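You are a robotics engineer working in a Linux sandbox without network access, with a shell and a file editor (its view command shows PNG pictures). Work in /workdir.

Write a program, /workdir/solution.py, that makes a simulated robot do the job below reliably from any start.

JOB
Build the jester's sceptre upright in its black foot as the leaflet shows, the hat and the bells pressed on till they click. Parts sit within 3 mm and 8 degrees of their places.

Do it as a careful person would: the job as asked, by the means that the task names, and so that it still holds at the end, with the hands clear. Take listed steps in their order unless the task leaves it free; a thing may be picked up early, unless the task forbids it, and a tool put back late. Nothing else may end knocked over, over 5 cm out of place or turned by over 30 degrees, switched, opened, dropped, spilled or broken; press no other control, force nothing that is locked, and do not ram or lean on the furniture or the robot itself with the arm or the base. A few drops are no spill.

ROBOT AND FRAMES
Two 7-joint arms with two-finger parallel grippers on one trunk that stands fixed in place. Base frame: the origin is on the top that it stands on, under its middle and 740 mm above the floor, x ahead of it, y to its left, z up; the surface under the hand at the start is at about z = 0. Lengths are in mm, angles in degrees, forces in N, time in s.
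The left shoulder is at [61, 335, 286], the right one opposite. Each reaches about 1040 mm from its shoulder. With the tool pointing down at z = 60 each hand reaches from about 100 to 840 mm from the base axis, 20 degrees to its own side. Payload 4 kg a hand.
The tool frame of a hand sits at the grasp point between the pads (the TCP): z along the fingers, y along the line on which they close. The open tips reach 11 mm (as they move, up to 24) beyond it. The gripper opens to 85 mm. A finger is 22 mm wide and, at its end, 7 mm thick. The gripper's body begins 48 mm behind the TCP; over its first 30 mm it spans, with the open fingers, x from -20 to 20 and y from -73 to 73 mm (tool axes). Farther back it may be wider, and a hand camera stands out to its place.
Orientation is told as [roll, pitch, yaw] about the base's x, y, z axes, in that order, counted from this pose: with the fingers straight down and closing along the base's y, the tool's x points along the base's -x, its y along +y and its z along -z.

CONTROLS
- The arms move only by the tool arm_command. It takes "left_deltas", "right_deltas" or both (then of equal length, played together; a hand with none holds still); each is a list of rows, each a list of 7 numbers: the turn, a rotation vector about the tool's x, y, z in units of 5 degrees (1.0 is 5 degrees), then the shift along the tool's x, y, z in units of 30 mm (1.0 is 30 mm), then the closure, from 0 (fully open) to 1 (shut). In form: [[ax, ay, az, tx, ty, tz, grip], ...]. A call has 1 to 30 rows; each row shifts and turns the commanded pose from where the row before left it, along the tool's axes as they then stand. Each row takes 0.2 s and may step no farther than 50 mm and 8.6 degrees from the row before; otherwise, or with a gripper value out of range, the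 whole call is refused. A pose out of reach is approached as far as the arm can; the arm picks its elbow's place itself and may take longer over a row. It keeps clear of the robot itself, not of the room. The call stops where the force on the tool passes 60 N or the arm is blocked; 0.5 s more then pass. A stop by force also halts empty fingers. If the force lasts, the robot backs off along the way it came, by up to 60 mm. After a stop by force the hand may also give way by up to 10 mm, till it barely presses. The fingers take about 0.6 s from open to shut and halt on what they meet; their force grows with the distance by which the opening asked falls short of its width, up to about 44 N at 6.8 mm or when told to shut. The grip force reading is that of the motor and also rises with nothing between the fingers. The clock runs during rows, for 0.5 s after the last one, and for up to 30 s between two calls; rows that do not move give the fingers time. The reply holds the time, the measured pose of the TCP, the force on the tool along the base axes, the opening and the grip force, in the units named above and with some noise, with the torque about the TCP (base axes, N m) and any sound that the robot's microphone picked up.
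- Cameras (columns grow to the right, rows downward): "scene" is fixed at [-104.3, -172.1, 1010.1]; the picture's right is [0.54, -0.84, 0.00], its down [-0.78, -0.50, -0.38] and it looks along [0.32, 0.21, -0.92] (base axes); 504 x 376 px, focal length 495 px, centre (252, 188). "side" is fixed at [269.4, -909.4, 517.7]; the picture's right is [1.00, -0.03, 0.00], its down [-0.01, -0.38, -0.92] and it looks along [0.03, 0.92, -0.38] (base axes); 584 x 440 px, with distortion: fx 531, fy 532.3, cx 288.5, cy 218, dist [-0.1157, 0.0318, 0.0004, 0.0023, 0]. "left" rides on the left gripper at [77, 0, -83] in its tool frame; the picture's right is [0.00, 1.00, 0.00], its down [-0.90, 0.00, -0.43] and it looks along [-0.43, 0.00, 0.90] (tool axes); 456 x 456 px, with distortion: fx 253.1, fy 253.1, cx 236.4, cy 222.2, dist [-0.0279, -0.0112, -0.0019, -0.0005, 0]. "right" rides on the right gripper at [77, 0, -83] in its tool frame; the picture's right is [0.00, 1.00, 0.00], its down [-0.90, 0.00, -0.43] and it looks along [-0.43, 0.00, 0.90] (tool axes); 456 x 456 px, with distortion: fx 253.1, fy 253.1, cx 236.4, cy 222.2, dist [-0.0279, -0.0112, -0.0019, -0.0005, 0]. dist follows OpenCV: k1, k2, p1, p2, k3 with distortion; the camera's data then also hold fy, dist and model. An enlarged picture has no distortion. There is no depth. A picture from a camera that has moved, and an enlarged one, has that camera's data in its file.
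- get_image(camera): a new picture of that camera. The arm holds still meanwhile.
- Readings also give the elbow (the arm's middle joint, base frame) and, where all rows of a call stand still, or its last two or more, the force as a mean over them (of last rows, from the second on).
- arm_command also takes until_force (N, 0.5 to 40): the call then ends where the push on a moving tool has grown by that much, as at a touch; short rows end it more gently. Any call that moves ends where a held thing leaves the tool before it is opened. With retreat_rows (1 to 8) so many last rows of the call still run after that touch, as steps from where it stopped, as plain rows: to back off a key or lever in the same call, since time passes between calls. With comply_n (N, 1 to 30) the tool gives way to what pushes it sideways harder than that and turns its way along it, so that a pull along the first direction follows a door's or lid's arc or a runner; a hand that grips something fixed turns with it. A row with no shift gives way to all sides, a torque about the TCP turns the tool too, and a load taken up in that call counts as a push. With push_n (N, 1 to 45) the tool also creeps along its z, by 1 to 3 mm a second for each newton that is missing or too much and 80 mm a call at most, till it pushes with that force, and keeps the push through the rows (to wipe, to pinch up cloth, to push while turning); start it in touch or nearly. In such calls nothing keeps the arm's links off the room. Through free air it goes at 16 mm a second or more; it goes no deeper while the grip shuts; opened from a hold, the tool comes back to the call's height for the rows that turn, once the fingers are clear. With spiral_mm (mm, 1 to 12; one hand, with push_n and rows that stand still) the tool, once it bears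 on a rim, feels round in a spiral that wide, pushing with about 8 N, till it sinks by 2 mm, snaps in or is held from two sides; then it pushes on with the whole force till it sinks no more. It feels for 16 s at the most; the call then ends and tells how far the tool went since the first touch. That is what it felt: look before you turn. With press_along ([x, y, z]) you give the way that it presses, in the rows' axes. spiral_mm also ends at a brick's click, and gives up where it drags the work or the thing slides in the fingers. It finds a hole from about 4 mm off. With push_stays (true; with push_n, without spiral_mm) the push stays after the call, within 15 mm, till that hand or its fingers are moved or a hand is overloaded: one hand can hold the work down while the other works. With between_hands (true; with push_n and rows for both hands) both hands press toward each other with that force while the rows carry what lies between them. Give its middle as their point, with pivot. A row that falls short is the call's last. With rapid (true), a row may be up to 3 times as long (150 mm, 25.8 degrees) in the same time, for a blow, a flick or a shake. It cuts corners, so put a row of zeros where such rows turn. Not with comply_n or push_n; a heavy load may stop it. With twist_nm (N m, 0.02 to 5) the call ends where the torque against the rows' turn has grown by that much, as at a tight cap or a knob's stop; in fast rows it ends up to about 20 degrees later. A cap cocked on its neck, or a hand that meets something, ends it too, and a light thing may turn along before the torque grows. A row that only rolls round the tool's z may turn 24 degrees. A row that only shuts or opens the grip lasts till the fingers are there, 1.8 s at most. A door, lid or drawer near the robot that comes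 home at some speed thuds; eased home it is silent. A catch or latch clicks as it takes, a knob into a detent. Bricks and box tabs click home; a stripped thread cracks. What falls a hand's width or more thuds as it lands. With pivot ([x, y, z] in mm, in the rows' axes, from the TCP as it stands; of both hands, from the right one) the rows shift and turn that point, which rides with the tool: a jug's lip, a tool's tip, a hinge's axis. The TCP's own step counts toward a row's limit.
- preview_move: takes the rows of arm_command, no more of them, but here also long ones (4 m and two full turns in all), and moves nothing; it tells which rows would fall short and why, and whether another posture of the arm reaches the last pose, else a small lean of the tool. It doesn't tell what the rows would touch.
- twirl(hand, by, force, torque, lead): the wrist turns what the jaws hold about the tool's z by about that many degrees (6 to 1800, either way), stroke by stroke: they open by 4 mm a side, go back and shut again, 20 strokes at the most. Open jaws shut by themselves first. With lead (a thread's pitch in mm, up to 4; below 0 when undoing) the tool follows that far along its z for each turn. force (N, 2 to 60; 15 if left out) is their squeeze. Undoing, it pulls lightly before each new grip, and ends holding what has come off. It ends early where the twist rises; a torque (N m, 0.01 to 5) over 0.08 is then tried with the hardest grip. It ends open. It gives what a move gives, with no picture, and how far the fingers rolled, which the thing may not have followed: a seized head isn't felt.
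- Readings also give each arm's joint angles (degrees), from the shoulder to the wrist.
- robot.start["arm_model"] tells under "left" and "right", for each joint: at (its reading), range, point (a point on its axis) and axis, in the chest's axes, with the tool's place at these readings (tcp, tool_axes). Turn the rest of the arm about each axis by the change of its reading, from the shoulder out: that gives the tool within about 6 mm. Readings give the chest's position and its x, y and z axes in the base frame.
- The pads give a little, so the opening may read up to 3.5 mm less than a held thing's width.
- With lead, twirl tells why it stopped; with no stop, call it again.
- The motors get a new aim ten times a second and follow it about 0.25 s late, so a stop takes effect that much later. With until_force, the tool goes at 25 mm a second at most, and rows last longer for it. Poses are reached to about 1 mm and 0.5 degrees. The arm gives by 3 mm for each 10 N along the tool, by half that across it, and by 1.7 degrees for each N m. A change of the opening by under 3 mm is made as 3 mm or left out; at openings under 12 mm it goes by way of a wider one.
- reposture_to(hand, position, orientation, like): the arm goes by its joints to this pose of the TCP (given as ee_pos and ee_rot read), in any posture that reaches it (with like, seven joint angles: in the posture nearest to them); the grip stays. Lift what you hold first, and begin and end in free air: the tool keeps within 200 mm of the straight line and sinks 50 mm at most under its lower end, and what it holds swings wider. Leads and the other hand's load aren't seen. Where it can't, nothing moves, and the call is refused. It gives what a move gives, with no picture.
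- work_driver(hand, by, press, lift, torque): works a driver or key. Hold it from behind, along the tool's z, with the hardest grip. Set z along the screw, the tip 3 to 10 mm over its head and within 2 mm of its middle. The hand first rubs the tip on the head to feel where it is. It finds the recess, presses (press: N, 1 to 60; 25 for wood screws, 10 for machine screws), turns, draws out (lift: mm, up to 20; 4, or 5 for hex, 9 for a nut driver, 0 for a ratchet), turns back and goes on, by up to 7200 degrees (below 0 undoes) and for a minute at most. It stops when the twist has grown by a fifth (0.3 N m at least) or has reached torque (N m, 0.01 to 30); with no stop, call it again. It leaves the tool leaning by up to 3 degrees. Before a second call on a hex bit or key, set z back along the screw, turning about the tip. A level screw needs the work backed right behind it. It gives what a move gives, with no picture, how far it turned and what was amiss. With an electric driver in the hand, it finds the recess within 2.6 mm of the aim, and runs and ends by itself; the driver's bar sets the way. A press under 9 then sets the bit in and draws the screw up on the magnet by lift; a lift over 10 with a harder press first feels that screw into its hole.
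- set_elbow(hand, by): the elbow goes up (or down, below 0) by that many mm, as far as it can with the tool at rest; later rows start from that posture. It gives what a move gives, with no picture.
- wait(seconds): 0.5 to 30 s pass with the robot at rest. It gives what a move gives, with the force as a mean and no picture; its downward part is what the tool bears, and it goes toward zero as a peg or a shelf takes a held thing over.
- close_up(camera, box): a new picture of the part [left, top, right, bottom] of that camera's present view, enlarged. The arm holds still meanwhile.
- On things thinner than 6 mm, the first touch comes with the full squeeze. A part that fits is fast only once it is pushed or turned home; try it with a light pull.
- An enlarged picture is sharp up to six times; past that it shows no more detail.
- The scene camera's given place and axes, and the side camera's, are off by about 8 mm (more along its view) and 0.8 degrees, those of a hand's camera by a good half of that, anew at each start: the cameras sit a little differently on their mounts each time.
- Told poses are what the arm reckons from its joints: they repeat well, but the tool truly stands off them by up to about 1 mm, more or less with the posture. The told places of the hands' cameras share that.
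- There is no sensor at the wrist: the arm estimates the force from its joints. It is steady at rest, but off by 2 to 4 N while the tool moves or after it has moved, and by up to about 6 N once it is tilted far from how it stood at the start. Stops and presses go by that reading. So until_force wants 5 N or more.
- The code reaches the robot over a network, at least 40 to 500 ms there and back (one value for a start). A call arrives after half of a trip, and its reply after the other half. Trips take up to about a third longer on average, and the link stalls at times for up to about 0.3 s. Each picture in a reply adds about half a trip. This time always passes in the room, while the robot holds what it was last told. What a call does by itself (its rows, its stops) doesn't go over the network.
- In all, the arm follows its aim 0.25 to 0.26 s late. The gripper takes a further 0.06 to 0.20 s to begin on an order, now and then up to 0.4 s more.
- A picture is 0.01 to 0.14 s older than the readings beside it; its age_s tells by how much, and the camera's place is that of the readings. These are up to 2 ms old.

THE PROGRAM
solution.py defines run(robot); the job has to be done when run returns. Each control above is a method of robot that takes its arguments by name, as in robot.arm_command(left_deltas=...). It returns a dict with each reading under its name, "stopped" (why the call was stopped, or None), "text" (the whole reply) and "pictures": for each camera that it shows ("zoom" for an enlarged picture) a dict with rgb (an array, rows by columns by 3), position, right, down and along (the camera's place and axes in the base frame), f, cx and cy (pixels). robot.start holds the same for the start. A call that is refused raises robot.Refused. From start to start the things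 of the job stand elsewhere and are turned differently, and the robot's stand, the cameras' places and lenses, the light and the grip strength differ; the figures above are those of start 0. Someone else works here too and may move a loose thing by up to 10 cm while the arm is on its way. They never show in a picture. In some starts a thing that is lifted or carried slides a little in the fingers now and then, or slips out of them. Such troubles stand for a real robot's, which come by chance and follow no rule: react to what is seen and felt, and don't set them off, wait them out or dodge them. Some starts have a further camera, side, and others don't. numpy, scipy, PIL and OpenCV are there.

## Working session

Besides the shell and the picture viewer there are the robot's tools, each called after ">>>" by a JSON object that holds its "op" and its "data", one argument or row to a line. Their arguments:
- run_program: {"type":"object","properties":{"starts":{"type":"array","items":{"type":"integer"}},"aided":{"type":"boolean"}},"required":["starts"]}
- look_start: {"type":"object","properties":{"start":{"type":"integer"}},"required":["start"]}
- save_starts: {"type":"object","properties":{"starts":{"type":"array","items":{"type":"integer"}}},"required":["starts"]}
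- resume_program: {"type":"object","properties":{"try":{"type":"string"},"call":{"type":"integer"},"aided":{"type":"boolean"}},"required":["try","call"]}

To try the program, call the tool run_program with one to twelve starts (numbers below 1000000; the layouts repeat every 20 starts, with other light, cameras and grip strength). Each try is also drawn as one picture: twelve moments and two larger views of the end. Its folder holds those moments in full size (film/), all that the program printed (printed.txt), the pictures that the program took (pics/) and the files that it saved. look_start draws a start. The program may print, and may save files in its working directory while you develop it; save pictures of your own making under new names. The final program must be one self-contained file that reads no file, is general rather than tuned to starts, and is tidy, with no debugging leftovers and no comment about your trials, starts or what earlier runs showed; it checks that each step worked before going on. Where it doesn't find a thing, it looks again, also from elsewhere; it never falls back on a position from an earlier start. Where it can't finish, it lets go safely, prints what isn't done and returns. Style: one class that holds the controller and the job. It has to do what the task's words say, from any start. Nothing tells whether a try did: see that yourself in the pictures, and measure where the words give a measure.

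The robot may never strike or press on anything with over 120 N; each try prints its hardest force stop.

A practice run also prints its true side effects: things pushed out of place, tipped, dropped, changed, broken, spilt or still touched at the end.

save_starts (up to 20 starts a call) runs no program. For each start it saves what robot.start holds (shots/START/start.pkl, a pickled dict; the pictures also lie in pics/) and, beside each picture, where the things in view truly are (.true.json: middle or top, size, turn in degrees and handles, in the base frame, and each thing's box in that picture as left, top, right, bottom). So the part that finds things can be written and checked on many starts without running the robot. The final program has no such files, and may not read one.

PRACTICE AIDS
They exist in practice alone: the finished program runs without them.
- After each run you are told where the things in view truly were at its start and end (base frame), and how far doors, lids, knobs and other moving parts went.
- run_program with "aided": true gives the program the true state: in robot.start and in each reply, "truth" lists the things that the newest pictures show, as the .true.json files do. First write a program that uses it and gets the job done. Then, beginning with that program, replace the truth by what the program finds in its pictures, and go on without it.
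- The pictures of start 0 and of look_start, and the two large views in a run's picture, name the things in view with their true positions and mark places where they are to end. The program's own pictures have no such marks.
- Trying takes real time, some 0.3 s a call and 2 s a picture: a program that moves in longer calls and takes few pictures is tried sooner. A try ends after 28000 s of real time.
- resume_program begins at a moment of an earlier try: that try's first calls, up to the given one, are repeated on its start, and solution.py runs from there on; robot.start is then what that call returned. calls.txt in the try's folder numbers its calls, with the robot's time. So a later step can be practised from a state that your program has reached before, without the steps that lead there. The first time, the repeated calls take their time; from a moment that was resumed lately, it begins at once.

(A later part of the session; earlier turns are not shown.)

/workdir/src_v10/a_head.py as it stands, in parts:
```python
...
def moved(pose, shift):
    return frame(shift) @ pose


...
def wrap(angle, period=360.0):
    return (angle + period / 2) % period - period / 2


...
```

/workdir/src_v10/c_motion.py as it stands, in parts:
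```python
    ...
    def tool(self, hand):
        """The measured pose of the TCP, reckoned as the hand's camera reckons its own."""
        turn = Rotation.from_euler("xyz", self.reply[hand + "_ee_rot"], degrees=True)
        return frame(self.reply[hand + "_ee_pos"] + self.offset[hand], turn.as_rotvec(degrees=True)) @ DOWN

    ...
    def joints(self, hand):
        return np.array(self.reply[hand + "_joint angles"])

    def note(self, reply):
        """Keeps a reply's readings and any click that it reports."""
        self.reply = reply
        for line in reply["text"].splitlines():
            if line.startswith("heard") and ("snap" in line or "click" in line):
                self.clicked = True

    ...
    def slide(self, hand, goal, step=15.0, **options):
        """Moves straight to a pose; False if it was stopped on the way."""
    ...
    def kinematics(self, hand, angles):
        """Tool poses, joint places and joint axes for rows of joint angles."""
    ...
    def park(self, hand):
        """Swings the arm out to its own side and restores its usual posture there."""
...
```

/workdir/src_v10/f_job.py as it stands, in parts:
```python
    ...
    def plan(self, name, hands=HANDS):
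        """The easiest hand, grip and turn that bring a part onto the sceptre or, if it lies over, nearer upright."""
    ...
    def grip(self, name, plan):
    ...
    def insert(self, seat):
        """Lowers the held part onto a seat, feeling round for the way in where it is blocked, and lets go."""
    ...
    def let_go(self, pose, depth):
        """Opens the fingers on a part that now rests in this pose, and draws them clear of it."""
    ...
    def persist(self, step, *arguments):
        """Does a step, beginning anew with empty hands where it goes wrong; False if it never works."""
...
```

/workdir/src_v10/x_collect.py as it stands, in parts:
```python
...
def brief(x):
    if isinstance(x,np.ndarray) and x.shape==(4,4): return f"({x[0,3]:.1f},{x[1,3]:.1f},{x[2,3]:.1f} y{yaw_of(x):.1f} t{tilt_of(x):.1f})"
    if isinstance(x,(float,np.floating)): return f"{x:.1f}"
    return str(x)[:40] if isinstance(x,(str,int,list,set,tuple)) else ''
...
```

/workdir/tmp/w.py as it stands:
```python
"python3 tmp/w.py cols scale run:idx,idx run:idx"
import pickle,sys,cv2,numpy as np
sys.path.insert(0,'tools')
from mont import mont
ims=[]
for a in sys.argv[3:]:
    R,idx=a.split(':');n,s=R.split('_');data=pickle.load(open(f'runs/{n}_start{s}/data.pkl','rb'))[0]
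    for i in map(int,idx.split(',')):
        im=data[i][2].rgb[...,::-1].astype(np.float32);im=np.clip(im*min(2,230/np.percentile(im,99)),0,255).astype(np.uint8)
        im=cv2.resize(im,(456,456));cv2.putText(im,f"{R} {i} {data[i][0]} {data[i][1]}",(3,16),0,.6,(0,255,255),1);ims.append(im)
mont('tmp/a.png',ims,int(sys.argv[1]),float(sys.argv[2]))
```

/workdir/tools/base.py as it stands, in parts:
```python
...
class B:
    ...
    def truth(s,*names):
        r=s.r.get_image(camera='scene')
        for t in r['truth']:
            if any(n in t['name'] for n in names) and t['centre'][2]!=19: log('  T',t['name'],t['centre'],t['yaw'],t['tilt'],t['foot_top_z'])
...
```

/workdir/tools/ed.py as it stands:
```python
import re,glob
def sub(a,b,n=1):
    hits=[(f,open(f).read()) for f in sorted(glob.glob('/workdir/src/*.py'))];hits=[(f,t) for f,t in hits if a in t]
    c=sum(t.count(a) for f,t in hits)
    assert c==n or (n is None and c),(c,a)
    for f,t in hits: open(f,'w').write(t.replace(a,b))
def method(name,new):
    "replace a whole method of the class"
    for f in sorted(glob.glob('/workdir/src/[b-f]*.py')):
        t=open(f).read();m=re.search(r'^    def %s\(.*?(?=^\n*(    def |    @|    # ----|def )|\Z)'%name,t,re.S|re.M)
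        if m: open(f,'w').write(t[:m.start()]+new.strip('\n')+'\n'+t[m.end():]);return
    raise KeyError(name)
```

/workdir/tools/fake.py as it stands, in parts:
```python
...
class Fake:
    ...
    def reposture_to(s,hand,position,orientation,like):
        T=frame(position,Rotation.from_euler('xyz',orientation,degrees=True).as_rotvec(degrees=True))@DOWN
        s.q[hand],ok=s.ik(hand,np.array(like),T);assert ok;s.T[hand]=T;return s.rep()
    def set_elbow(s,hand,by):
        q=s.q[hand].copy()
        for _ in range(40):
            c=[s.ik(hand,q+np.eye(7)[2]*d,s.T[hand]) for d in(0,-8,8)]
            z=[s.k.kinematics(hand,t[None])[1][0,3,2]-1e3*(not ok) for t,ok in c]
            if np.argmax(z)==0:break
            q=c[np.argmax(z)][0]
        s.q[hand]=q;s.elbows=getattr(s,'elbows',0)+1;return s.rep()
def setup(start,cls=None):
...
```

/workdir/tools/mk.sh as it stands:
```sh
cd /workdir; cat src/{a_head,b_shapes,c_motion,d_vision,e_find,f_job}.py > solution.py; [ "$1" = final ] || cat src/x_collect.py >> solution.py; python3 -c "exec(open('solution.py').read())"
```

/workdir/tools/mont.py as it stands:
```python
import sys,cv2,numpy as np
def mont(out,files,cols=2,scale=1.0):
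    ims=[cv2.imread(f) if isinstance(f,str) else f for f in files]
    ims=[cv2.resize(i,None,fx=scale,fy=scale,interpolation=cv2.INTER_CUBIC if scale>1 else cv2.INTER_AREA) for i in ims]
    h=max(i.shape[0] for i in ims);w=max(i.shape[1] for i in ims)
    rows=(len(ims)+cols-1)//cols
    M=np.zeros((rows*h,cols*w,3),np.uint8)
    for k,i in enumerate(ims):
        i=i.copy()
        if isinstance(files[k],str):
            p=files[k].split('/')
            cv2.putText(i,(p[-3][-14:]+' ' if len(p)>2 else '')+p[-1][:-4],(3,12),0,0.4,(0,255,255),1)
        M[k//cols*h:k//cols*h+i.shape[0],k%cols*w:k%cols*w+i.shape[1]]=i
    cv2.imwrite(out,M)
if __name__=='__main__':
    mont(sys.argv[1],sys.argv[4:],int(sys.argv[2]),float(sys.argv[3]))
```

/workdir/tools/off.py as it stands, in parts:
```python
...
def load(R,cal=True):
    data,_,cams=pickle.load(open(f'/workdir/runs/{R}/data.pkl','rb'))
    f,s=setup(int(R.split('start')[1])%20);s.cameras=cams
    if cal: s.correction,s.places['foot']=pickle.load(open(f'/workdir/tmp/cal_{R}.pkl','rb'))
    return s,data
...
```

```bash
cd /workdir && cat src/d_vision.py | sed -n 1,110p
```

```text
    # ---- Pictures ----

    def view(self, camera, picture):
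        """A picture with its camera's told pose and lens, and the tool's pose at that moment."""
        pose = frame(picture["position"])
        axes = np.transpose([picture[key] for key in ("right", "down", "along")])
        pose[:3, :3] = Rotation.from_matrix(axes).as_matrix()
        tool = pose @ inverse(MOUNT)
        change = (tool - self.tool(camera))[:3, 3]
        self.offset[camera] += change
        self.aim[camera] = moved(self.aim[camera], change)
        return SimpleNamespace(
            camera=camera, rgb=picture["rgb"], pose=pose, tool=tool, gap=self.gap(camera), slopes=None, colours=None,
            focal=np.array([picture["f"], picture.get("fy", picture["f"])]),
            centre=np.array([picture["cx"], picture["cy"]]) - 0.5,
            lens=np.array(picture.get("dist", np.zeros(5))), size=np.array(picture["rgb"].shape[1::-1]))

    def eye(self, view):
        """The camera's pose as calibrated."""
        return view.pose @ self.correction[view.camera]

    def project(self, view, points, eye=None):
        local = apply(inverse(self.eye(view) if eye is None else eye), points)
        x, y = np.moveaxis(np.clip(local[..., :2] / np.maximum(local[..., 2:], 1), -1.3, 1.3), -1, 0)
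        k1, k2, p1, p2, k3 = view.lens
        r2 = x * x + y * y
        radial = 1 + r2 * (k1 + r2 * (k2 + r2 * k3))
        return np.stack([x * radial + 2 * p1 * x * y + p2 * (r2 + 2 * x * x),
                         y * radial + 2 * p2 * x * y + p1 * (r2 + 2 * y * y)], -1) * view.focal + view.centre

    def in_sight(self, view, points, margin=3):
        """Which points are in the picture and not behind the camera's own gripper."""
        pixels = self.project(view, points)
        seen = np.all((pixels > margin) & (pixels < view.size - 1 - margin), -1)
        origin = apply(inverse(view.tool), self.eye(view)[:3, 3])
        rays = apply(inverse(view.tool), points) - origin + 1e-9
        for low, high in gripper_boxes(view.gap)[:9]:
            a, b = (low - 0.5 - origin) / rays, (high + 0.5 - origin) / rays
            enter, leave = np.minimum(a, b).max(-1), np.maximum(a, b).min(-1)
            seen &= (enter > leave) | (enter > 1) | (leave < 0)
        return seen

    def picture(self, camera):
        picture = self.robot.get_image(camera=camera)["pictures"][camera]
        return self.view(camera, picture)

    def close_up(self, camera, points, margin):
        """An enlarged picture of these points with so many mm round them."""
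        whole, points = self.cameras[camera], np.atleast_2d(points)
        eye = self.tool(camera) @ MOUNT @ self.correction[camera]
        pixels = self.project(whole, points, eye)
        half = np.ptp(pixels, axis=0).max() / 2 + margin * whole.focal[0] / apply(inverse(eye), points)[:, 2].min()
        half = np.clip(half, whole.size.min() / 12, whole.size.min() / 2 - 1)
        middle = np.clip((pixels.min(0) + pixels.max(0)) / 2, half, whole.size - half)
        reply = self.robot.close_up(camera=camera, box=[int(v) for v in (*(middle - half), *(middle + half))])
        return self.view(camera, reply["pictures"]["zoom"])

    def picture_of(self, camera, name, pose, margin=12):
        balls = self.balls(name, pose)
        return self.close_up(camera, balls[:, :3], balls[:, 3].max() + margin)

    def look_at(self, hand, point, away, span=25.0, like=None):
        """Brings a hand's camera about so far away from a point, to see it and a span round it."""
        eye, mount = point + away, MOUNT @ self.correction[hand]
        limit = np.tan(np.radians(40) - np.arctan(span / length(away)))
        start = yaw_of((self.aim[hand] if like is None else like) @ DOWN)
        sideways = heading(bearing(eye - self.stand(hand)) - 90)
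        shifts = [np.zeros(3), 70 * UP, *(way * heading(angle) + rise * UP for angle in range(0, 360, 60)
                                          for way, rise in ((35, 0), (75, 0), (75, 90)))]
        poses, costs = [], []
        for lean, turn in product((0, 15, -15), range(-180, 180, 15)):
            pose = frame(turn=lean * sideways) @ upright(yaw=start + turn) @ DOWN
            camera = pose @ mount
            for shift in shifts:
                x, y, z = (point - eye - shift) @ camera[:3, :3]
                if abs(x) < limit * z and -limit * z < y < 0.06 * z:
                    poses.append(moved(pose, eye + shift - camera[:3, 3]))
                    costs.append(abs(turn) / 10 + abs(lean) * 2 + length(shift))
        self.travel(hand, self.easiest(hand, poses, costs))

    # ---- Fitting a part's outline to pictures ----

    @staticmethod
    def slopes(view):
        """The picture's colour gradients as a structure tensor (xx, yy, xy)."""
        if view.slopes is None:
            rgb = view.rgb.astype(np.float32)
            lab = cv2.cvtColor(rgb / max(np.percentile(rgb, 97) * 1.3, 150, rgb.max()), cv2.COLOR_RGB2Lab)
            lab = cv2.GaussianBlur(lab * np.float32([1, 1.6, 1.6]), (0, 0), 1.1)
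            dx, dy = (cv2.Sobel(lab, cv2.CV_32F, 1 - k, k, scale=1 / 8) for k in (0, 1))
            view.slopes = np.dstack([(dx * dx).sum(2), (dy * dy).sum(2), (dx * dy).sum(2)])
        return view.slopes

    def trace(self, view, name, pose):
        """The part's visible outline: points in its own frame, their pixels and the normals there."""
        lines = outline(SHAPES[name], apply(inverse(pose), self.eye(view)[:3, 3]))
        lines = lines[self.in_sight(view, apply(pose, lines[:, :3]))]
        pixels = self.project(view, apply(pose, lines[:, :3]))
        along = unit(self.project(view, apply(pose, lines[:, :3] + 0.1 * lines[:, 3:])) - pixels)
        return lines[:, :3], pixels, along[:, ::-1] * (1, -1)

    def agreement(self, view, pixels, normals):
        """How well the picture's edges at these pixels run across the normals, from -1 to 1."""
        xx, yy, xy = np.moveaxis(cv2.GaussianBlur(self.slopes(view), (0, 0), 1.0), 2, 0)
        grain = cv2.GaussianBlur(np.dstack([xx - yy, 2 * xy]) / (xx + yy + 1.0)[..., None], (0, 0), 1.5)
        found = cv2.remap(grain, np.float32(pixels), None, cv2.INTER_NEAREST)
        nx, ny = np.moveaxis(normals, -1, 0)
        return found[..., 0] * (nx * nx - ny * ny) + found[..., 1] * 2 * nx * ny
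```

>>> {"op": "resume_program", "data": {
  "try": "041_start162",
  "call": 430,
  "aided": true
}}

```text
start 162: the program ran to its end; ended at 652 s after 1 calls; force stops 0; side effects: none; picture: runs/042_start162/film.png
truly, at the start (base frame, mm): striped stick middle [418.0, -235.0, 117.0], turned -90.0 degrees; green bead middle [332.0, 165.0, 19.0], turned 49.0 degrees; yellow bead middle [284.0, 84.0, 19.0], turned -127.0 degrees; red bead middle [277.0, 177.0, 19.0], turned -67.0 degrees; large lilac ruff middle [408.0, 90.0, 23.0], turned -90.0 degrees; small pink ruff middle [398.0, 180.0, 23.0], turned -90.0 degrees; jester head middle [422.0, -31.0, 30.0], turned 175.0 degrees; jester hat middle [388.0, -135.0, 36.0], turned -90.0 degrees; gold bell middle [346.0, -118.0, 19.0], turned -133.0 degrees; gold bell middle [271.0, -203.0, 19.0], turned 160.0 degrees; gold bell middle [360.0, -216.0, 19.0], turned 24.0 degrees; sceptre leaflet middle [610.0, -49.0, 133.0], turned -86.0 degrees; sceptre work board middle [343.0, -20.0, 18.0], turned -90.0 degrees; iron foot middle [298.0, -20.0, 26.0], turned -90.0 degrees; teal painting t-shirt middle [570.0, -514.0, 36.0], its own corners (two of the hem, then the upper outer ends) [[649.0, -509.0, 5.0], [577.0, -518.0, 5.0], [521.0, -416.0, 5.0], [625.0, -591.0, 5.0]], the middle of its top edge [486.0, -491.0, 9.0], 20% lying open; shirt basket middle [573.0, -505.0, 45.0], turned 90.0 degrees
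truly, at the end (base frame, mm): striped stick middle [298.0, -20.0, 123.0], turned -90.0 degrees; green bead middle [298.0, -20.0, 119.0], turned 51.0 degrees; yellow bead middle [297.0, -20.0, 134.0], turned -123.0 degrees; red bead middle [297.0, -20.0, 150.0], turned -70.0 degrees; large lilac ruff middle [298.0, -20.0, 162.0], turned -89.0 degrees; small pink ruff middle [297.0, -20.0, 169.0], turned -89.0 degrees; jester head middle [298.0, -20.0, 191.0], turned -88.0 degrees; jester hat middle [298.0, -20.0, 237.0], turned -89.0 degrees; gold bell middle [346.0, -118.0, 19.0], turned -133.0 degrees; gold bell middle [298.0, -20.0, 264.0], turned 161.0 degrees; gold bell middle [262.0, -709.0, 8.0], turned -142.0 degrees; iron foot middle [298.0, -20.0, 26.0], turned -90.0 degrees; sceptre work board middle [343.0, -20.0, 18.0], turned -90.0 degrees; sceptre leaflet middle [610.0, -49.0, 133.0], turned -86.0 degrees
left_ee_pos [272.2, 633.3, 355.2]
left_ee_rot [-0.2, 0.0, -54.2]
left_finger_gap 0.0
left_joint angles [-51.9, 8.0, 3.9, 88.9, -0.5, 83.3, -70.0]
left_elbow [92.1, 379.9, 702.0]
right_ee_pos [318.8, -99.8, 351.9]
right_ee_rot [0.0, 0.2, -74.6]
right_finger_gap 0.0
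right_joint angles [22.7, 5.6, -20.7, 92.7, 1.8, 82.0, 61.8]
right_elbow [97.9, -320.1, 705.0]
```

```bash
cd /workdir && python3 - <<'E'
import json,glob,numpy as np
rows={}
for st in range(20):
    T={}
    for f in glob.glob(f'shots/{st}/pics/*.true.json'):
        for t in json.load(open(f))['things']: T[t['name']+str(round(t.get('centre',[0,0,0])[2]))]=t
    b=np.array(T['striped stick117']['centre'])*(1,1,0)+(-75,215,0)
    for k,t in T.items():
        if 'centre' in t and not any(w in k for w in('bead','bell','ruff','jester','stick')): rows.setdefault(k,[]).append(np.r_[t['centre']-b,t.get('size',[0,0,0]),t.get('yaw',0)])
for k,v in rows.items(): v=np.array(v);print(k,len(v),v.mean(0).round(),np.ptp(v,axis=0).round())
E
cat > solution.py <<'E'
def run(robot):
    def show(r):
        for k in r:
            if k.endswith(('ee_pos','ee_rot','angles','elbow','gap')) and k.startswith('left'): print(k,r[k],end='; ')
        print()
    r=robot.wait(seconds=.5);show(r)
    yaw=r['left_ee_rot'][2];turn=(yaw-55)%360;pos=r['left_ee_pos']
    print(turn)
    for t,like in ((turn,[-55,10,0,90,0,80,180-turn]),(180,[-55,10,0,90,0,80,0]),(turn,None)):
        try:
            a=dict(like=[float(x) for x in like]) if like else {}
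            r=robot.reposture_to(hand='left',position=list(pos),orientation=[0.,0.,float((55+t+180)%360-180)],**a);print('ok',t,like);show(r);break
        except robot.Refused as e: print('refused',t,like,e)
    show(robot.set_elbow(hand='left',by=200))
E
```

```text
teal painting t-shirt36 19 [ 227. -494.   36.    0.    0.    0.    0.] [0. 0. 0. 0. 0. 0. 0.]
shirt basket45 18 [ 230. -485.   45.  300.  230.   90.   90.] [0. 0. 0. 0. 0. 0. 0.]
sceptre leaflet133 20 [272. -24. 133. 420. 193. 265. -90.] [ 33. 141.   0.   0.   0.   0.   9.]
sceptre work board18 15 [  0.   0.  18. 580. 240.  35. -90.] [0. 0. 0. 0. 0. 0. 0.]
iron foot26 14 [-45.   0.  26. 104. 104.  30. -90.] [0. 0. 0. 0. 0. 0. 0.]
folded teal t-shirt31 7 [ -30. -535.   31.  189.  229.   21.  -89.] [0. 0. 0. 0. 0. 0. 0.]
folded teal t-shirt10 5 [ -20. -531.   10.  189.  229.   21.  -91.] [0. 0. 0. 0. 0. 0. 0.]
```

>>> {"op": "resume_program", "data": {
  "try": "041_start163",
  "call": 332,
  "aided": true
}}

```text
start 163: the program ran to its end; ended at 455 s after 5 calls; force stops 0; side effects: js hat is still touched; picture: runs/043_start163/film.png
truly, at the start (base frame, mm): striped stick middle [418.0, -185.0, 117.0], turned -90.0 degrees; green bead middle [340.0, 113.0, 19.0], turned 179.0 degrees; yellow bead middle [262.0, 138.0, 19.0], turned -103.0 degrees; red bead middle [341.0, 167.0, 19.0], turned -90.0 degrees; large lilac ruff middle [408.0, 140.0, 23.0], turned -90.0 degrees; small pink ruff middle [398.0, 230.0, 23.0], turned -90.0 degrees; jester head middle [402.0, -9.0, 30.0], turned -30.0 degrees; jester hat middle [258.0, -170.0, 23.0], turned 172.0 degrees; gold bell middle [377.0, -74.0, 19.0], turned 124.0 degrees; gold bell middle [417.0, -140.0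, 19.0], turned -165.0 degrees; gold bell middle [340.0, -180.0, 19.0], turned 97.0 degrees; sceptre leaflet middle [606.0, -14.0, 133.0], turned -86.0 degrees; sceptre work board middle [343.0, 30.0, 18.0], turned -90.0 degrees; iron foot middle [298.0, 30.0, 26.0], turned -90.0 degrees; teal painting t-shirt middle [570.0, -464.0, 36.0], its own corners (two of the hem, then the upper outer ends) [[649.0, -460.0, 5.0], [577.0, -468.0, 5.0], [521.0, -366.0, 5.0], [625.0, -541.0, 5.0]], the middle of its top edge [486.0, -441.0, 9.0], 20% lying open; shirt basket middle [573.0, -455.0, 45.0], turned 90.0 degrees
truly, at the end (base frame, mm): striped stick middle [298.0, 30.0, 123.0], turned -90.0 degrees; green bead middle [298.0, 30.0, 119.0], turned -174.0 degrees; red bead middle [298.0, 30.0, 150.0], turned -84.0 degrees; large lilac ruff middle [298.0, 30.0, 162.0], turned -89.0 degrees; small pink ruff middle [298.0, 30.0, 169.0], turned -90.0 degrees; jester head middle [298.0, 30.0, 191.0], turned -91.0 degrees; jester hat middle [254.0, 625.0, 340.0], turned -65.0 degrees; gold bell middle [377.0, -74.0, 19.0], turned 124.0 degrees; gold bell middle [417.0, -140.0, 19.0], turned -165.0 degrees; gold bell middle [340.0, -180.0, 19.0], turned 97.0 degrees; red tape gun middle [187.0, -736.0, 29.0], turned 10.0 degrees; folded teal t-shirt middle [313.0, -505.0, 31.0], turned -89.0 degrees; folded teal t-shirt middle [323.0, -501.0, 10.0], turned -91.0 degrees; brown carton left top flap middle [278.0, -910.0, 8.0], turned to 0.0 degrees (shut 90.0, open 0.0)
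truly, parts that move: brown carton left top flap turns from 90 (shut) to 0 (open) degrees: 0 at the start, 0 to 0 on the way, 0 at the end
left_ee_pos [271.6, 632.9, 354.1]; left_ee_rot [0.0, -0.2, -154.9]; left_finger_gap 36.1; left_joint angles [5.8, 19.7, 84.5, 90.7, 160.6, -87.6, -125.9]; left_elbow [208.0, 326.1, 680.0]; 
150.1
refused 150.1 [-55, 10, 0, 90, 0, 80, 29.900000000000006] it found no way there; nothing moved
refused 180 [-55, 10, 0, 90, 0, 80, 0] it found no way there; nothing moved
ok 150.1 None
left_ee_pos [271.6, 632.7, 354.1]; left_ee_rot [0.0, -0.3, -155.0]; left_finger_gap 36.1; left_joint angles [6.0, 20.2, 85.3, 90.7, 160.1, -87.9, -125.3]; left_elbow [211.0, 324.8, 678.9]; 
left_ee_pos [271.4, 632.7, 353.6]; left_ee_rot [-0.1, -0.2, -154.9]; left_finger_gap 36.1; left_joint angles [-1.1, 12.9, 68.1, 90.7, 168.2, -84.6, -135.2]; left_elbow [158.8, 340.9, 695.1];
```

```bash
cd /workdir && export OMP_NUM_THREADS=1 OPENBLAS_NUM_THREADS=1 && python3 - <<'E'
import sys;sys.path.insert(0,'tools')
from ed import sub,method
sub('''OPEN = 85.0
''','''# Boxes round the basket, the folded shirts and the packing things, counted from the board's middle.
NEIGHBOURS = np.array([[(100, -np.inf, -np.inf), (np.inf, -330, 115)],
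                       [(-150, -635, -np.inf), (100, -430, 50)],
                       [(-np.inf, -np.inf, -np.inf), (np.inf, -715, 60)]])
OPEN = 85.0
''')
method('surroundings_room','''
    def neighbour_room(self, points):
        """Distance from the things that stand to the right of the board."""
        local = (points - self.board)[..., None, :]
        return np.maximum(NEIGHBOURS[:, 0] - local, local - NEIGHBOURS[:, 1]).max(-1).min(-1)

    def surroundings_room(self, points):
        """Distance from the leaflet leaning behind the board and from the board's neighbours.

        Until the board is found, the hands keep high and near.
        """
        if self.board is None:
            return np.minimum(points[..., 2] - 240, 570 - points[..., 0])
        x, _, z = np.moveaxis(points - self.board, -1, 0)
        behind = np.minimum((BOARD_HALF[0] + 20 + 0.67 * z - x) * 0.83, BOARD_HALF[0] + 235 - x)
        return np.minimum(behind, self.neighbour_room(points))
''')
sub('''        return points[points[:, 0] < self.board[0] + BOARD_HALF[0] + 45]
''','''        return points[(points[:, 0] < self.board[0] + BOARD_HALF[0] + 45) & (self.neighbour_room(points) > -5)]
''')
sub('''((-100, 100, 0), (160, 230)) if name''','''((-100, 0, 0), (160, 430)) if name''')
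sub('''(-60, -350), (-130, 500), (80, 500)):''','''(-60, -350), (-130, 500), (80, 500),
                     (-200, -600), (-20, -680)):''')
sub('''        posture = np.array([-55.0, 10, 0, 90, 0, 80, side * (180 - turn)])
        if np.abs(self.joints(hand) - posture).max() > 25:
            self.note(self.robot.reposture_to(hand=hand, position=home[:3, 3].tolist(), like=posture.tolist(),
                                              orientation=[0.0, 0.0, float(wrap(polar[1, 5]))]))
            self.aim[hand] = self.tool(hand)
''','''        posture = np.array([-55.0, 10, 0, 90, 0, 80, side * (180 - turn)])
        if np.abs(self.joints(hand) - posture).max() > 25:
            with suppress(self.robot.Refused):
                self.reposture(hand, home, posture)

    def reposture(self, hand, goal, posture):
        """Goes by the joints to a pose in this posture, in stages where the wrist has to swing over."""
        start = self.joints(hand)
        stages = np.linspace(start, posture, int(abs(posture[5] - start[5]) / 50) + 2)[1:]
        for pose, angles in zip([*self.kinematics(hand, stages)[0][:-1], goal], stages):
            turn = Rotation.from_matrix((pose @ DOWN)[:3, :3]).as_euler("xyz", degrees=True)
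            self.note(self.robot.reposture_to(hand=hand, position=pose[:3, 3].tolist(), orientation=turn.tolist(),
                                              like=angles.tolist()))
            self.aim[hand] = self.tool(hand)
''')
method('draw_back','''
    def draw_back(self):
        if self.at_work:
            self.park(self.at_work)

    def set_down(self):
        """Lowers a part that cannot be carried anywhere until it touches what is below, and lets go."""
        held, start = self.held, self.aim[self.held.hand]
        self.slide(held.hand, moved(start, -start[2, 3] * UP), 3, until_force=6)
        self.let_go(self.tool(held.hand) @ held.grasp, 25)
        self.slide(held.hand, start)
''')
sub('''        clear = self.persist(self.draw_back)
''','''        clear = self.persist(self.draw_back)
        if self.held:
            self.set_down()
            clear = self.persist(self.draw_back)
''')
E
cat > tmp/p1.py <<'E'
exec(open('/workdir/tools/off.py').read())
f,s=setup(3)
a=np.array([5.8, 19.7, 84.5, 90.7, 160.6, -87.6, -125.9]);b=np.array([-55,10,0,90,0,80,30.])
for q,T in zip(np.linspace(a,b,13),s.kinematics('left',np.linspace(a,b,13))[0]): print(q.round(),brief(T@DOWN))
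E
python3 tmp/p1.py; bash tools/mk.sh final; python3 tools/lint.py
```

```text
[   6.   20.   84.   91.  161.  -88. -126.] (271.0,633.2,354.3 y-154.9 t0.2)
[   1.   19.   77.   91.  147.  -74. -113.] (360.5,689.6,360.4 y-166.9 t18.3)
[  -4.   18.   70.   91.  134.  -60. -100.] (434.6,744.1,396.3 y-174.7 t36.2)
[ -9.  17.  63.  91. 120. -46. -87.] (479.5,798.7,450.9 y-177.8 t52.5)
[-14.  16.  56.  90. 107. -32. -74.] (488.5,852.5,508.3 y-175.8 t66.0)
[-20.  16.  49.  90.  94. -18. -61.] (463.4,901.5,551.5 y-168.5 t75.2)
[-25.  15.  42.  90.  80.  -4. -48.] (413.6,938.9,567.9 y-157.7 t78.7)
[-30.  14.  35.  90.  67.  10. -35.] (353.9,956.9,552.4 y-146.6 t75.9)
[-35.  13.  28.  90.  54.  24. -22.] (299.8,948.6,508.8 y-138.6 t67.1)
[-40.  12.  21.  90.  40.  38.  -9.] (263.5,910.2,448.9 y-135.6 t53.9)
[-45.  12.  14.  90.  27.  52.   4.] (250.7,842.2,389.5 y-137.7 t37.5)
[-50.  11.   7.  90.  13.  66.  17.] (259.3,749.9,347.6 y-144.3 t19.2)
[-55.  10.   0.  90.   0.  80.  30.] (280.5,642.8,336.0 y-155.0 t0.0)
undefined attrs set() unused {'build', '__init__'}
unused globals set()
mount undefined {'trouble'} unused set()
persist undefined {'trouble'} unused set()
```

```bash
cd /workdir && bash tools/mk.sh && tail -3 solution.py | cut -c1-100
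```

```text
    try: s.build()
    finally:
        pickle.dump((s.data,None,s.cameras),open('data.pkl','wb'));log('real',round(time.time()-t),'
```

View /workdir/start0/pics/000_side.png

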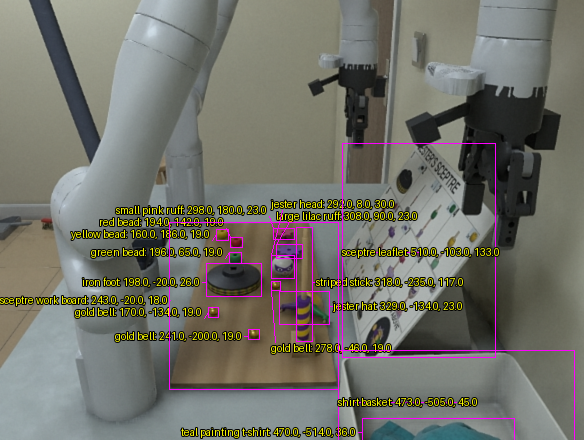

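>>> {"op": "run_program", "data": {
  "starts": [162,163],
  "aided": true
}}

```text
start 162: the program ran to its end; ended at 963 s after 674 calls; force stops 0; side effects: none; picture: runs/044_start162/film.png
truly, at the start (base frame, mm): striped stick middle [418.0, -235.0, 117.0], turned -90.0 degrees; green bead middle [332.0, 165.0, 19.0], turned 49.0 degrees; yellow bead middle [284.0, 84.0, 19.0], turned -127.0 degrees; red bead middle [277.0, 177.0, 19.0], turned -67.0 degrees; large lilac ruff middle [408.0, 90.0, 23.0], turned -90.0 degrees; small pink ruff middle [398.0, 180.0, 23.0], turned -90.0 degrees; jester head middle [422.0, -31.0, 30.0], turned 175.0 degrees; jester hat middle [388.0, -135.0, 36.0], turned -90.0 degrees; gold bell middle [346.0, -118.0, 19.0], turned -133.0 degrees; gold bell middle [271.0, -203.0, 19.0], turned 160.0 degrees; gold bell middle [360.0, -216.0, 19.0], turned 24.0 degrees; sceptre leaflet middle [610.0, -49.0, 133.0], turned -86.0 degrees; sceptre work board middle [343.0, -20.0, 18.0], turned -90.0 degrees; iron foot middle [298.0, -20.0, 26.0], turned -90.0 degrees; teal painting t-shirt middle [570.0, -514.0, 36.0], its own corners (two of the hem, then the upper outer ends) [[649.0, -509.0, 5.0], [577.0, -518.0, 5.0], [521.0, -416.0, 5.0], [625.0, -591.0, 5.0]], the middle of its top edge [486.0, -491.0, 9.0], 20% lying open; shirt basket middle [573.0, -505.0, 45.0], turned 90.0 degrees
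truly, at the end (base frame, mm): striped stick middle [298.0, -20.0, 123.0], turned -90.0 degrees; green bead middle [298.0, -20.0, 119.0], turned 49.0 degrees; yellow bead middle [298.0, -20.0, 134.0], turned -139.0 degrees; red bead middle [298.0, -20.0, 150.0], turned -57.0 degrees; large lilac ruff middle [298.0, -20.0, 162.0], turned -90.0 degrees; small pink ruff middle [298.0, -19.0, 169.0], turned -90.0 degrees; jester head middle [298.0, -20.0, 191.0], turned -89.0 degrees; jester hat middle [298.0, -20.0, 237.0], turned -88.0 degrees; gold bell middle [346.0, -118.0, 19.0], turned -133.0 degrees; gold bell middle [448.0, -464.0, 8.0], turned 127.0 degrees; gold bell middle [298.0, -20.0, 264.0], turned 24.0 degrees; folded teal t-shirt middle [313.0, -555.0, 31.0], turned -89.0 degrees; folded teal t-shirt middle [323.0, -551.0, 10.0], turned -91.0 degrees; red tape gun middle [187.0, -786.0, 29.0], turned 10.0 degrees
Trouble: the bell 2 sits askew in the fingers
Trouble: no hand can take the bell 2 where it is
Trouble: no hand can take the bell 2 where it is
Trouble: no hand can take the bell 2 where it is
Trouble: no hand can take the bell 2 where it is
Trouble: no hand can take the bell 2 where it is
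Not done: bell 2, bell 3

start 163: the program ran to its end; ended at 732 s after 548 calls; force stops 0; side effects: none; picture: runs/044_start163/film.png
truly, at the start (base frame, mm): striped stick middle [418.0, -185.0, 117.0], turned -90.0 degrees; green bead middle [340.0, 113.0, 19.0], turned 179.0 degrees; yellow bead middle [262.0, 138.0, 19.0], turned -103.0 degrees; red bead middle [341.0, 167.0, 19.0], turned -90.0 degrees; large lilac ruff middle [408.0, 140.0, 23.0], turned -90.0 degrees; small pink ruff middle [398.0, 230.0, 23.0], turned -90.0 degrees; jester head middle [402.0, -9.0, 30.0], turned -30.0 degrees; jester hat middle [258.0, -170.0, 23.0], turned 172.0 degrees; gold bell middle [377.0, -74.0, 19.0], turned 124.0 degrees; gold bell middle [417.0, -140.0, 19.0], turned -165.0 degrees; gold bell middle [340.0, -180.0, 19.0], turned 97.0 degrees; sceptre leaflet middle [606.0, -14.0, 133.0], turned -86.0 degrees; sceptre work board middle [343.0, 30.0, 18.0], turned -90.0 degrees; iron foot middle [298.0, 30.0, 26.0], turned -90.0 degrees; teal painting t-shirt middle [570.0, -464.0, 36.0], its own corners (two of the hem, then the upper outer ends) [[649.0, -460.0, 5.0], [577.0, -468.0, 5.0], [521.0, -366.0, 5.0], [625.0, -541.0, 5.0]], the middle of its top edge [486.0, -441.0, 9.0], 20% lying open; shirt basket middle [573.0, -455.0, 45.0], turned 90.0 degrees
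truly, at the end (base frame, mm): striped stick middle [298.0, 30.0, 123.0], turned -90.0 degrees; green bead middle [298.0, 30.0, 119.0], turned -172.0 degrees; yellow bead middle [298.0, 31.0, 134.0], turned -101.0 degrees; red bead middle [298.0, 30.0, 150.0], turned -95.0 degrees; large lilac ruff middle [298.0, 30.0, 162.0], turned -90.0 degrees; small pink ruff middle [298.0, 30.0, 169.0], turned -90.0 degrees; jester head middle [298.0, 30.0, 191.0], turned -88.0 degrees; jester hat middle [298.0, 30.0, 237.0], turned -90.0 degrees; gold bell middle [298.0, -10.0, 259.0], turned 124.0 degrees; gold bell middle [298.0, 70.0, 259.0], turned -165.0 degrees; gold bell middle [298.0, 30.0, 264.0], turned 97.0 degrees; red tape gun middle [187.0, -736.0, 29.0], turned 10.0 degrees; folded teal t-shirt middle [313.0, -505.0, 31.0], turned -89.0 degrees; folded teal t-shirt middle [323.0, -501.0, 10.0], turned -91.0 degrees; brown carton left top flap middle [278.0, -910.0, 8.0], turned to 0.0 degrees (shut 90.0, open 0.0); brown carton left wall middle [193.0, -910.0, 8.0], turned to 2.0 degrees (shut 90.0, open 0.0)
truly, parts that move: brown carton left top flap turns from 90 (shut) to 0 (open) degrees: 0 at the start, 0 to 0 on the way, 0 at the end; brown carton left wall turns from 90 (shut) to 0 (open) degrees: 2 at the start, 2 to 2 on the way, 2 at the end
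The sceptre is built.
```

```bash
cd /workdir && bash tools/mk.sh final; grep -n "add #.* bell 2" runs/044_start162/log.txt | head -1; awk '/add #[0-9]* bell 2/{f=1} f' runs/044_start162/log.txt | head -50 | cut -c1-170; echo; awk '/add #[0-9]* hat/{f=1} f' runs/044_start163/log.txt | head -24 | cut -c1-150; grep reposture runs/044_start163/calls.txt | paste - - - -
```

```text
209: add #430 bell 2
 add #430 bell 2
  examine #431 left bell 2 (269.9,-202.9,37.2 y-150.0 t180.0)
  park #431 right
    fit bell 2 99 (269.6,-202.9,10.9 y0.0 t0.0) 1.00 err [-1.4  0.1 -0.6] y0 T0
    fit bell 2 100 (269.9,-202.9,10.9 y0.0 t0.0) 0.90 err [-1.1  0.1 -0.6] y0 T0
  grip #443 bell 2  left 7 0 [573. -69.  37.   0.   0. 105.]
    fit bell 2 101 (269.7,-205.2,68.9 y-0.1 t0.4) 0.17 err [-76.3 -87.2  57.4] y0 T0
FAIL add #453 the bell 2 sits askew in the fingers
  put_back #453
   ! 454 wait heard: thud
 add #455 bell 2
  survey #455 left ['bell 2']
    locate bell 2 113 (446.8,-464.8,0.0 y0.0 t0.0) err [-0.8 -0.6 -1.2] y0 T120
FAIL add #500 no hand can take the bell 2 where it is
  put_back #500
 add #500 bell 2
  survey #500 left ['bell 2']
    locate bell 2 125 (446.9,-465.0,0.0 y0.0 t0.0) err [-0.8 -0.8 -1.2] y0 T120
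FAIL add #544 no hand can take the bell 2 where it is
  put_back #544
 add #544 bell 2
  survey #544 left ['bell 2']
    locate bell 2 137 (446.9,-465.0,0.0 y0.0 t0.0) err [-0.8 -0.7 -1.2] y0 T120
FAIL add #586 no hand can take the bell 2 where it is
  put_back #586
 add #586 bell 2
  survey #586 left ['bell 2']
    locate bell 2 149 (447.0,-464.8,0.0 y0.0 t0.0) err [-0.7 -0.6 -1.2] y0 T120
FAIL add #630 no hand can take the bell 2 where it is
  put_back #630
 add #630 bell 2
  survey #630 left ['bell 2']
    locate bell 2 161 (446.9,-464.7,0.0 y0.0 t0.0) err [-0.8 -0.4 -1.2] y0 T120
FAIL add #670 no hand can take the bell 2 where it is
  put_back #670
  park #670 left
real 923 cpu 89

 add #312 hat
  examine #313 left hat (257.0,-178.7,46.8 y82.1 t156.5)
    locate hat 79 (253.2,-193.0,33.2 y-99.6 t113.5) err [-0.6 -0.2  0.4] y-2 T113
    fit hat 79 (253.3,-193.0,33.2 y-103.4 t113.3) 0.76 err [-0.5 -0.2  0.5] y-5 T113
    fit hat 80 (253.5,-193.4,33.2 y-103.4 t113.3) 0.74 err [-0.3 -0.6  0.5] y-5 T113
  grip #322 hat  left 21 60 [543. -69.  45. -33.   2.  81.]
    fit hat 81 (253.0,-192.2,94.0 y-99.6 t113.4) 0.76 err [ 0.2 -0.4  1.2] y-2 T113
  measure_sceptre #331 left hat 
    fit tip 82 (298.5,31.2,21.0 y0.0 t0.6) 0.70 err [ 0.5  1.2 -0. ] y0 T0
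  insert #335 (297.9,29.4,212.0 y60.0 t0.0)
    fit hat 83 (297.8,28.2,245.4 y60.1 t0.4) 0.81 err [ 0.8 -0.8  0.4] y1 T0
    fit hat 84 (297.8,29.5,232.6 y60.0 t0.3) 0.80 err [ 0.8 -0.5  0.6] y1 T0
    fit hat 85 (298.1,29.3,215.2 y59.9 t0.3) 0.62 err [ 0.1 -0.7  0.2] y1 T0
  let_go #345 (297.9,29.4,212.0 y60.0 t0.0) 9.8 (298.1,29.3,215.2 y59.9 t0.2) 36.1
  inspect #347 hat
    fit hat 86 (298.4,29.5,212.4 y60.2 t0.1) 0.90 err [ 0.4 -0.5  0.4] y0 T0
  turn_back #350 hat 60.2
  inspect #358 hat
    fit hat 87 (298.4,29.5,212.3 y5.1 t0.2) 0.83 err [ 0.4 -0.5  0.3] y0 T0
  turn_back #361 hat 5.1
  inspect #371 hat
    fit hat 88 (298.1,29.4,212.4 y-0.2 t0.2) 0.82 err [ 0.1 -0.6  0.4] y-0 T0
  press #374 hat
   ! 381 arm_command heard: snap
3 7.0 s reposture_to	33 55.9 s reposture_to	206 273.9 s reposture_to	441 606.0 s reposture_to
548 731.9 s reposture_to			
```

```bash
cd /workdir && export OMP_NUM_THREADS=1 OPENBLAS_NUM_THREADS=1; python3 tmp/w.py 2 1 044_162:100,101; grep -h "let_go" runs/0{38,44}_*/log.txt | awk '{print $NF}' | sort -n | uniq -c | awk '{printf "%s:%s ",$2,$1}'; echo; grep -l "left the tool\|slipped" runs/*/printed.txt | tr '\n' ' '
```

```text
7.5:2 7.6:2 7.7:3 7.9:1 8.0:4 8.1:2 16.3:1 16.5:3 16.7:3 16.8:15 18.1:1 25.1:1 25.2:1 25.3:1 25.5:7 25.6:6 25.7:8 25.9:1 26.0:2 35.6:1 35.9:1 36.0:5 36.1:1 42.8:1 42.9:1 43.2:1 43.3:1 43.5:4 43.7:1 45.9:2 46.0:4 46.1:3 57.9:1 58.0:5 58.1:3 
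runs/023_start12/printed.txt runs/023_start13/printed.txt runs/023_start14/printed.txt runs/023_start15/printed.txt runs/023_start16/printed.txt runs/023_start17/printed.txt runs/024_start114/printed.txt runs/027_start128/printed.txt runs/031_start139/printed.txt runs/032_start102/printed.txt runs/032_start103/printed.txt runs/032_start104/printed.txt runs/032_start139/printed.txt runs/036_start150/printed.txt runs/036_start156/printed.txt runs/038_start100/printed.txt runs/038_start105/printed.txt runs/038_start106/printed.txt runs/038_start107/printed.txt runs/038_start108/printed.txt runs/038_start109/printed.txt runs/038_start110/printed.txt runs/038_start111/printed.txt runs/041_start162/printed.txt runs/041_start169/printed.txt 
```

View /workdir/tmp/a.png

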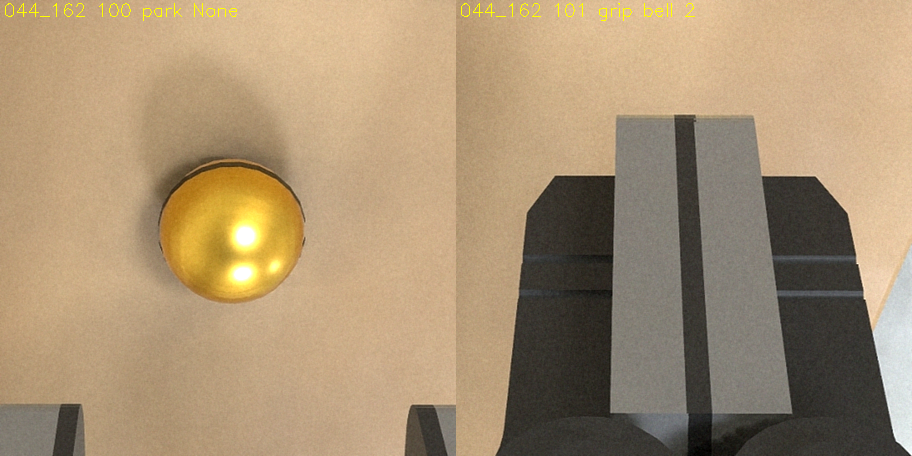

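```bash
cd /workdir && sed -n 441,456p runs/044_start162/calls.txt | paste - - - -; cat > tmp/code7.txt <<'E'
s.built=list(ORDER[:9]);s.finished=list(s.built)
UNDER=3.0
jaws=s.set_jaws
s.set_jaws=lambda h,g: (jaws(h,17-UNDER if g==0 else g),print('asked',g,'gap',s.gap(h),s.reply[h+'_gripper_force'],'t',s.reply['time_s']))
p=s.plan('bell 2',['left']);s.grip('bell 2',p)
print('lifted',s.gap('left'),s.reply['stopped'],s.reply['time_s'])
for k in range(6):
    s.slide('left',moved(s.aim['left'],(0,0,20*(-1)**k)),3);print(s.gap('left'),s.reply['stopped'],s.reply['time_s'],s.tool('left')[:3,3].round())
    if s.gap('left')<15: break
r.wait(seconds=3);r.get_image(camera='scene');print([r.truth[b]['centre'] for b in BELLS if b in r.truth])
E
python3 tools/resume.py 044_162 100 < tmp/code7.txt
```

```text
441 670.3 s arm_command	442 672.1 s set_elbow	443 672.3 s close_up	444 675.7 s arm_command
445 676.8 s arm_command	446 677.9 s arm_command	447 679.0 s arm_command	448 680.1 s arm_command
449 681.2 s arm_command	450 682.3 s arm_command	451 683.8 s arm_command	452 686.6 s arm_command
453 686.9 s close_up	454 688.7 s wait	455 690.2 s arm_command	456 690.6 s preview_move
```

>>> {"op": "resume_program", "data": {
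  "try": "044_start162",
  "call": 443,
  "aided": true
}}

```text
start 162: the program ran to its end; ended at 696 s after 15 calls; force stops 0; side effects: none; picture: runs/045_start162/film.png
truly, at the start (base frame, mm): striped stick middle [418.0, -235.0, 117.0], turned -90.0 degrees; green bead middle [332.0, 165.0, 19.0], turned 49.0 degrees; yellow bead middle [284.0, 84.0, 19.0], turned -127.0 degrees; red bead middle [277.0, 177.0, 19.0], turned -67.0 degrees; large lilac ruff middle [408.0, 90.0, 23.0], turned -90.0 degrees; small pink ruff middle [398.0, 180.0, 23.0], turned -90.0 degrees; jester head middle [422.0, -31.0, 30.0], turned 175.0 degrees; jester hat middle [388.0, -135.0, 36.0], turned -90.0 degrees; gold bell middle [346.0, -118.0, 19.0], turned -133.0 degrees; gold bell middle [271.0, -203.0, 19.0], turned 160.0 degrees; gold bell middle [360.0, -216.0, 19.0], turned 24.0 degrees; sceptre leaflet middle [610.0, -49.0, 133.0], turned -86.0 degrees; sceptre work board middle [343.0, -20.0, 18.0], turned -90.0 degrees; iron foot middle [298.0, -20.0, 26.0], turned -90.0 degrees; teal painting t-shirt middle [570.0, -514.0, 36.0], its own corners (two of the hem, then the upper outer ends) [[649.0, -509.0, 5.0], [577.0, -518.0, 5.0], [521.0, -416.0, 5.0], [625.0, -591.0, 5.0]], the middle of its top edge [486.0, -491.0, 9.0], 20% lying open; shirt basket middle [573.0, -505.0, 45.0], turned 90.0 degrees
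truly, at the end (base frame, mm): striped stick middle [298.0, -20.0, 123.0], turned -90.0 degrees; green bead middle [298.0, -20.0, 119.0], turned 49.0 degrees; yellow bead middle [298.0, -20.0, 134.0], turned -139.0 degrees; red bead middle [298.0, -20.0, 150.0], turned -57.0 degrees; large lilac ruff middle [298.0, -20.0, 162.0], turned -90.0 degrees; small pink ruff middle [298.0, -19.0, 169.0], turned -90.0 degrees; jester head middle [298.0, -20.0, 191.0], turned -89.0 degrees; jester hat middle [298.0, -20.0, 237.0], turned -88.0 degrees; gold bell middle [346.0, -118.0, 19.0], turned -133.0 degrees; gold bell middle [443.0, -357.0, 8.0], turned 166.0 degrees; gold bell middle [298.0, -20.0, 264.0], turned 24.0 degrees; iron foot middle [298.0, -20.0, 26.0], turned -90.0 degrees; sceptre work board middle [343.0, -20.0, 18.0], turned -90.0 degrees; folded teal t-shirt middle [313.0, -555.0, 31.0], turned -89.0 degrees; folded teal t-shirt middle [323.0, -551.0, 10.0], turned -91.0 degrees; red tape gun middle [187.0, -786.0, 29.0], turned 10.0 degrees
asked 0 gap 16.5 17.3 t 686.2
lifted 9.7 stopped in row 10 (left hand): the held thing left the tool; the commanded pose is now the measured one 689.3
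14.3 None 691.6 [ 270. -203.  118.]
[[346.0, -118.0, 19.0], [443.0, -357.0, 8.0], [298.0, -20.0, 264.0]]
```

```bash
cd /workdir && cat > tmp/code7.txt <<'E'
s.built=list(ORDER[:9]);s.finished=list(s.built)
UNDER=1.6
jaws=s.set_jaws
s.set_jaws=lambda h,g: (jaws(h,17-UNDER if g==0 else g),print('asked',g,'gap',s.gap(h),s.reply[h+'_gripper_force'],'t',s.reply['time_s']))
p=s.plan('bell 2',['left']);s.grip('bell 2',p)
print('lifted',s.gap('left'),s.reply['stopped'],s.reply['time_s'])
for k in range(6):
    if s.gap('left')<16 or s.reply['stopped']: break
    s.slide('left',moved(s.aim['left'],(0,0,20*(-1)**k)),3);print(s.gap('left'),s.reply['stopped'],s.reply['time_s'],s.tool('left')[:3,3].round())
for k in range(8):
    q=r.get_image(camera='scene');print(q.get('time_s'),[t['centre'] for t in q['truth'] if t['name']=='gold bell' and t['centre'][1]<-125])
r.wait(seconds=3)
E
python3 tools/resume.py 044_162 100 < tmp/code7.txt
```

```text
(no output)
```

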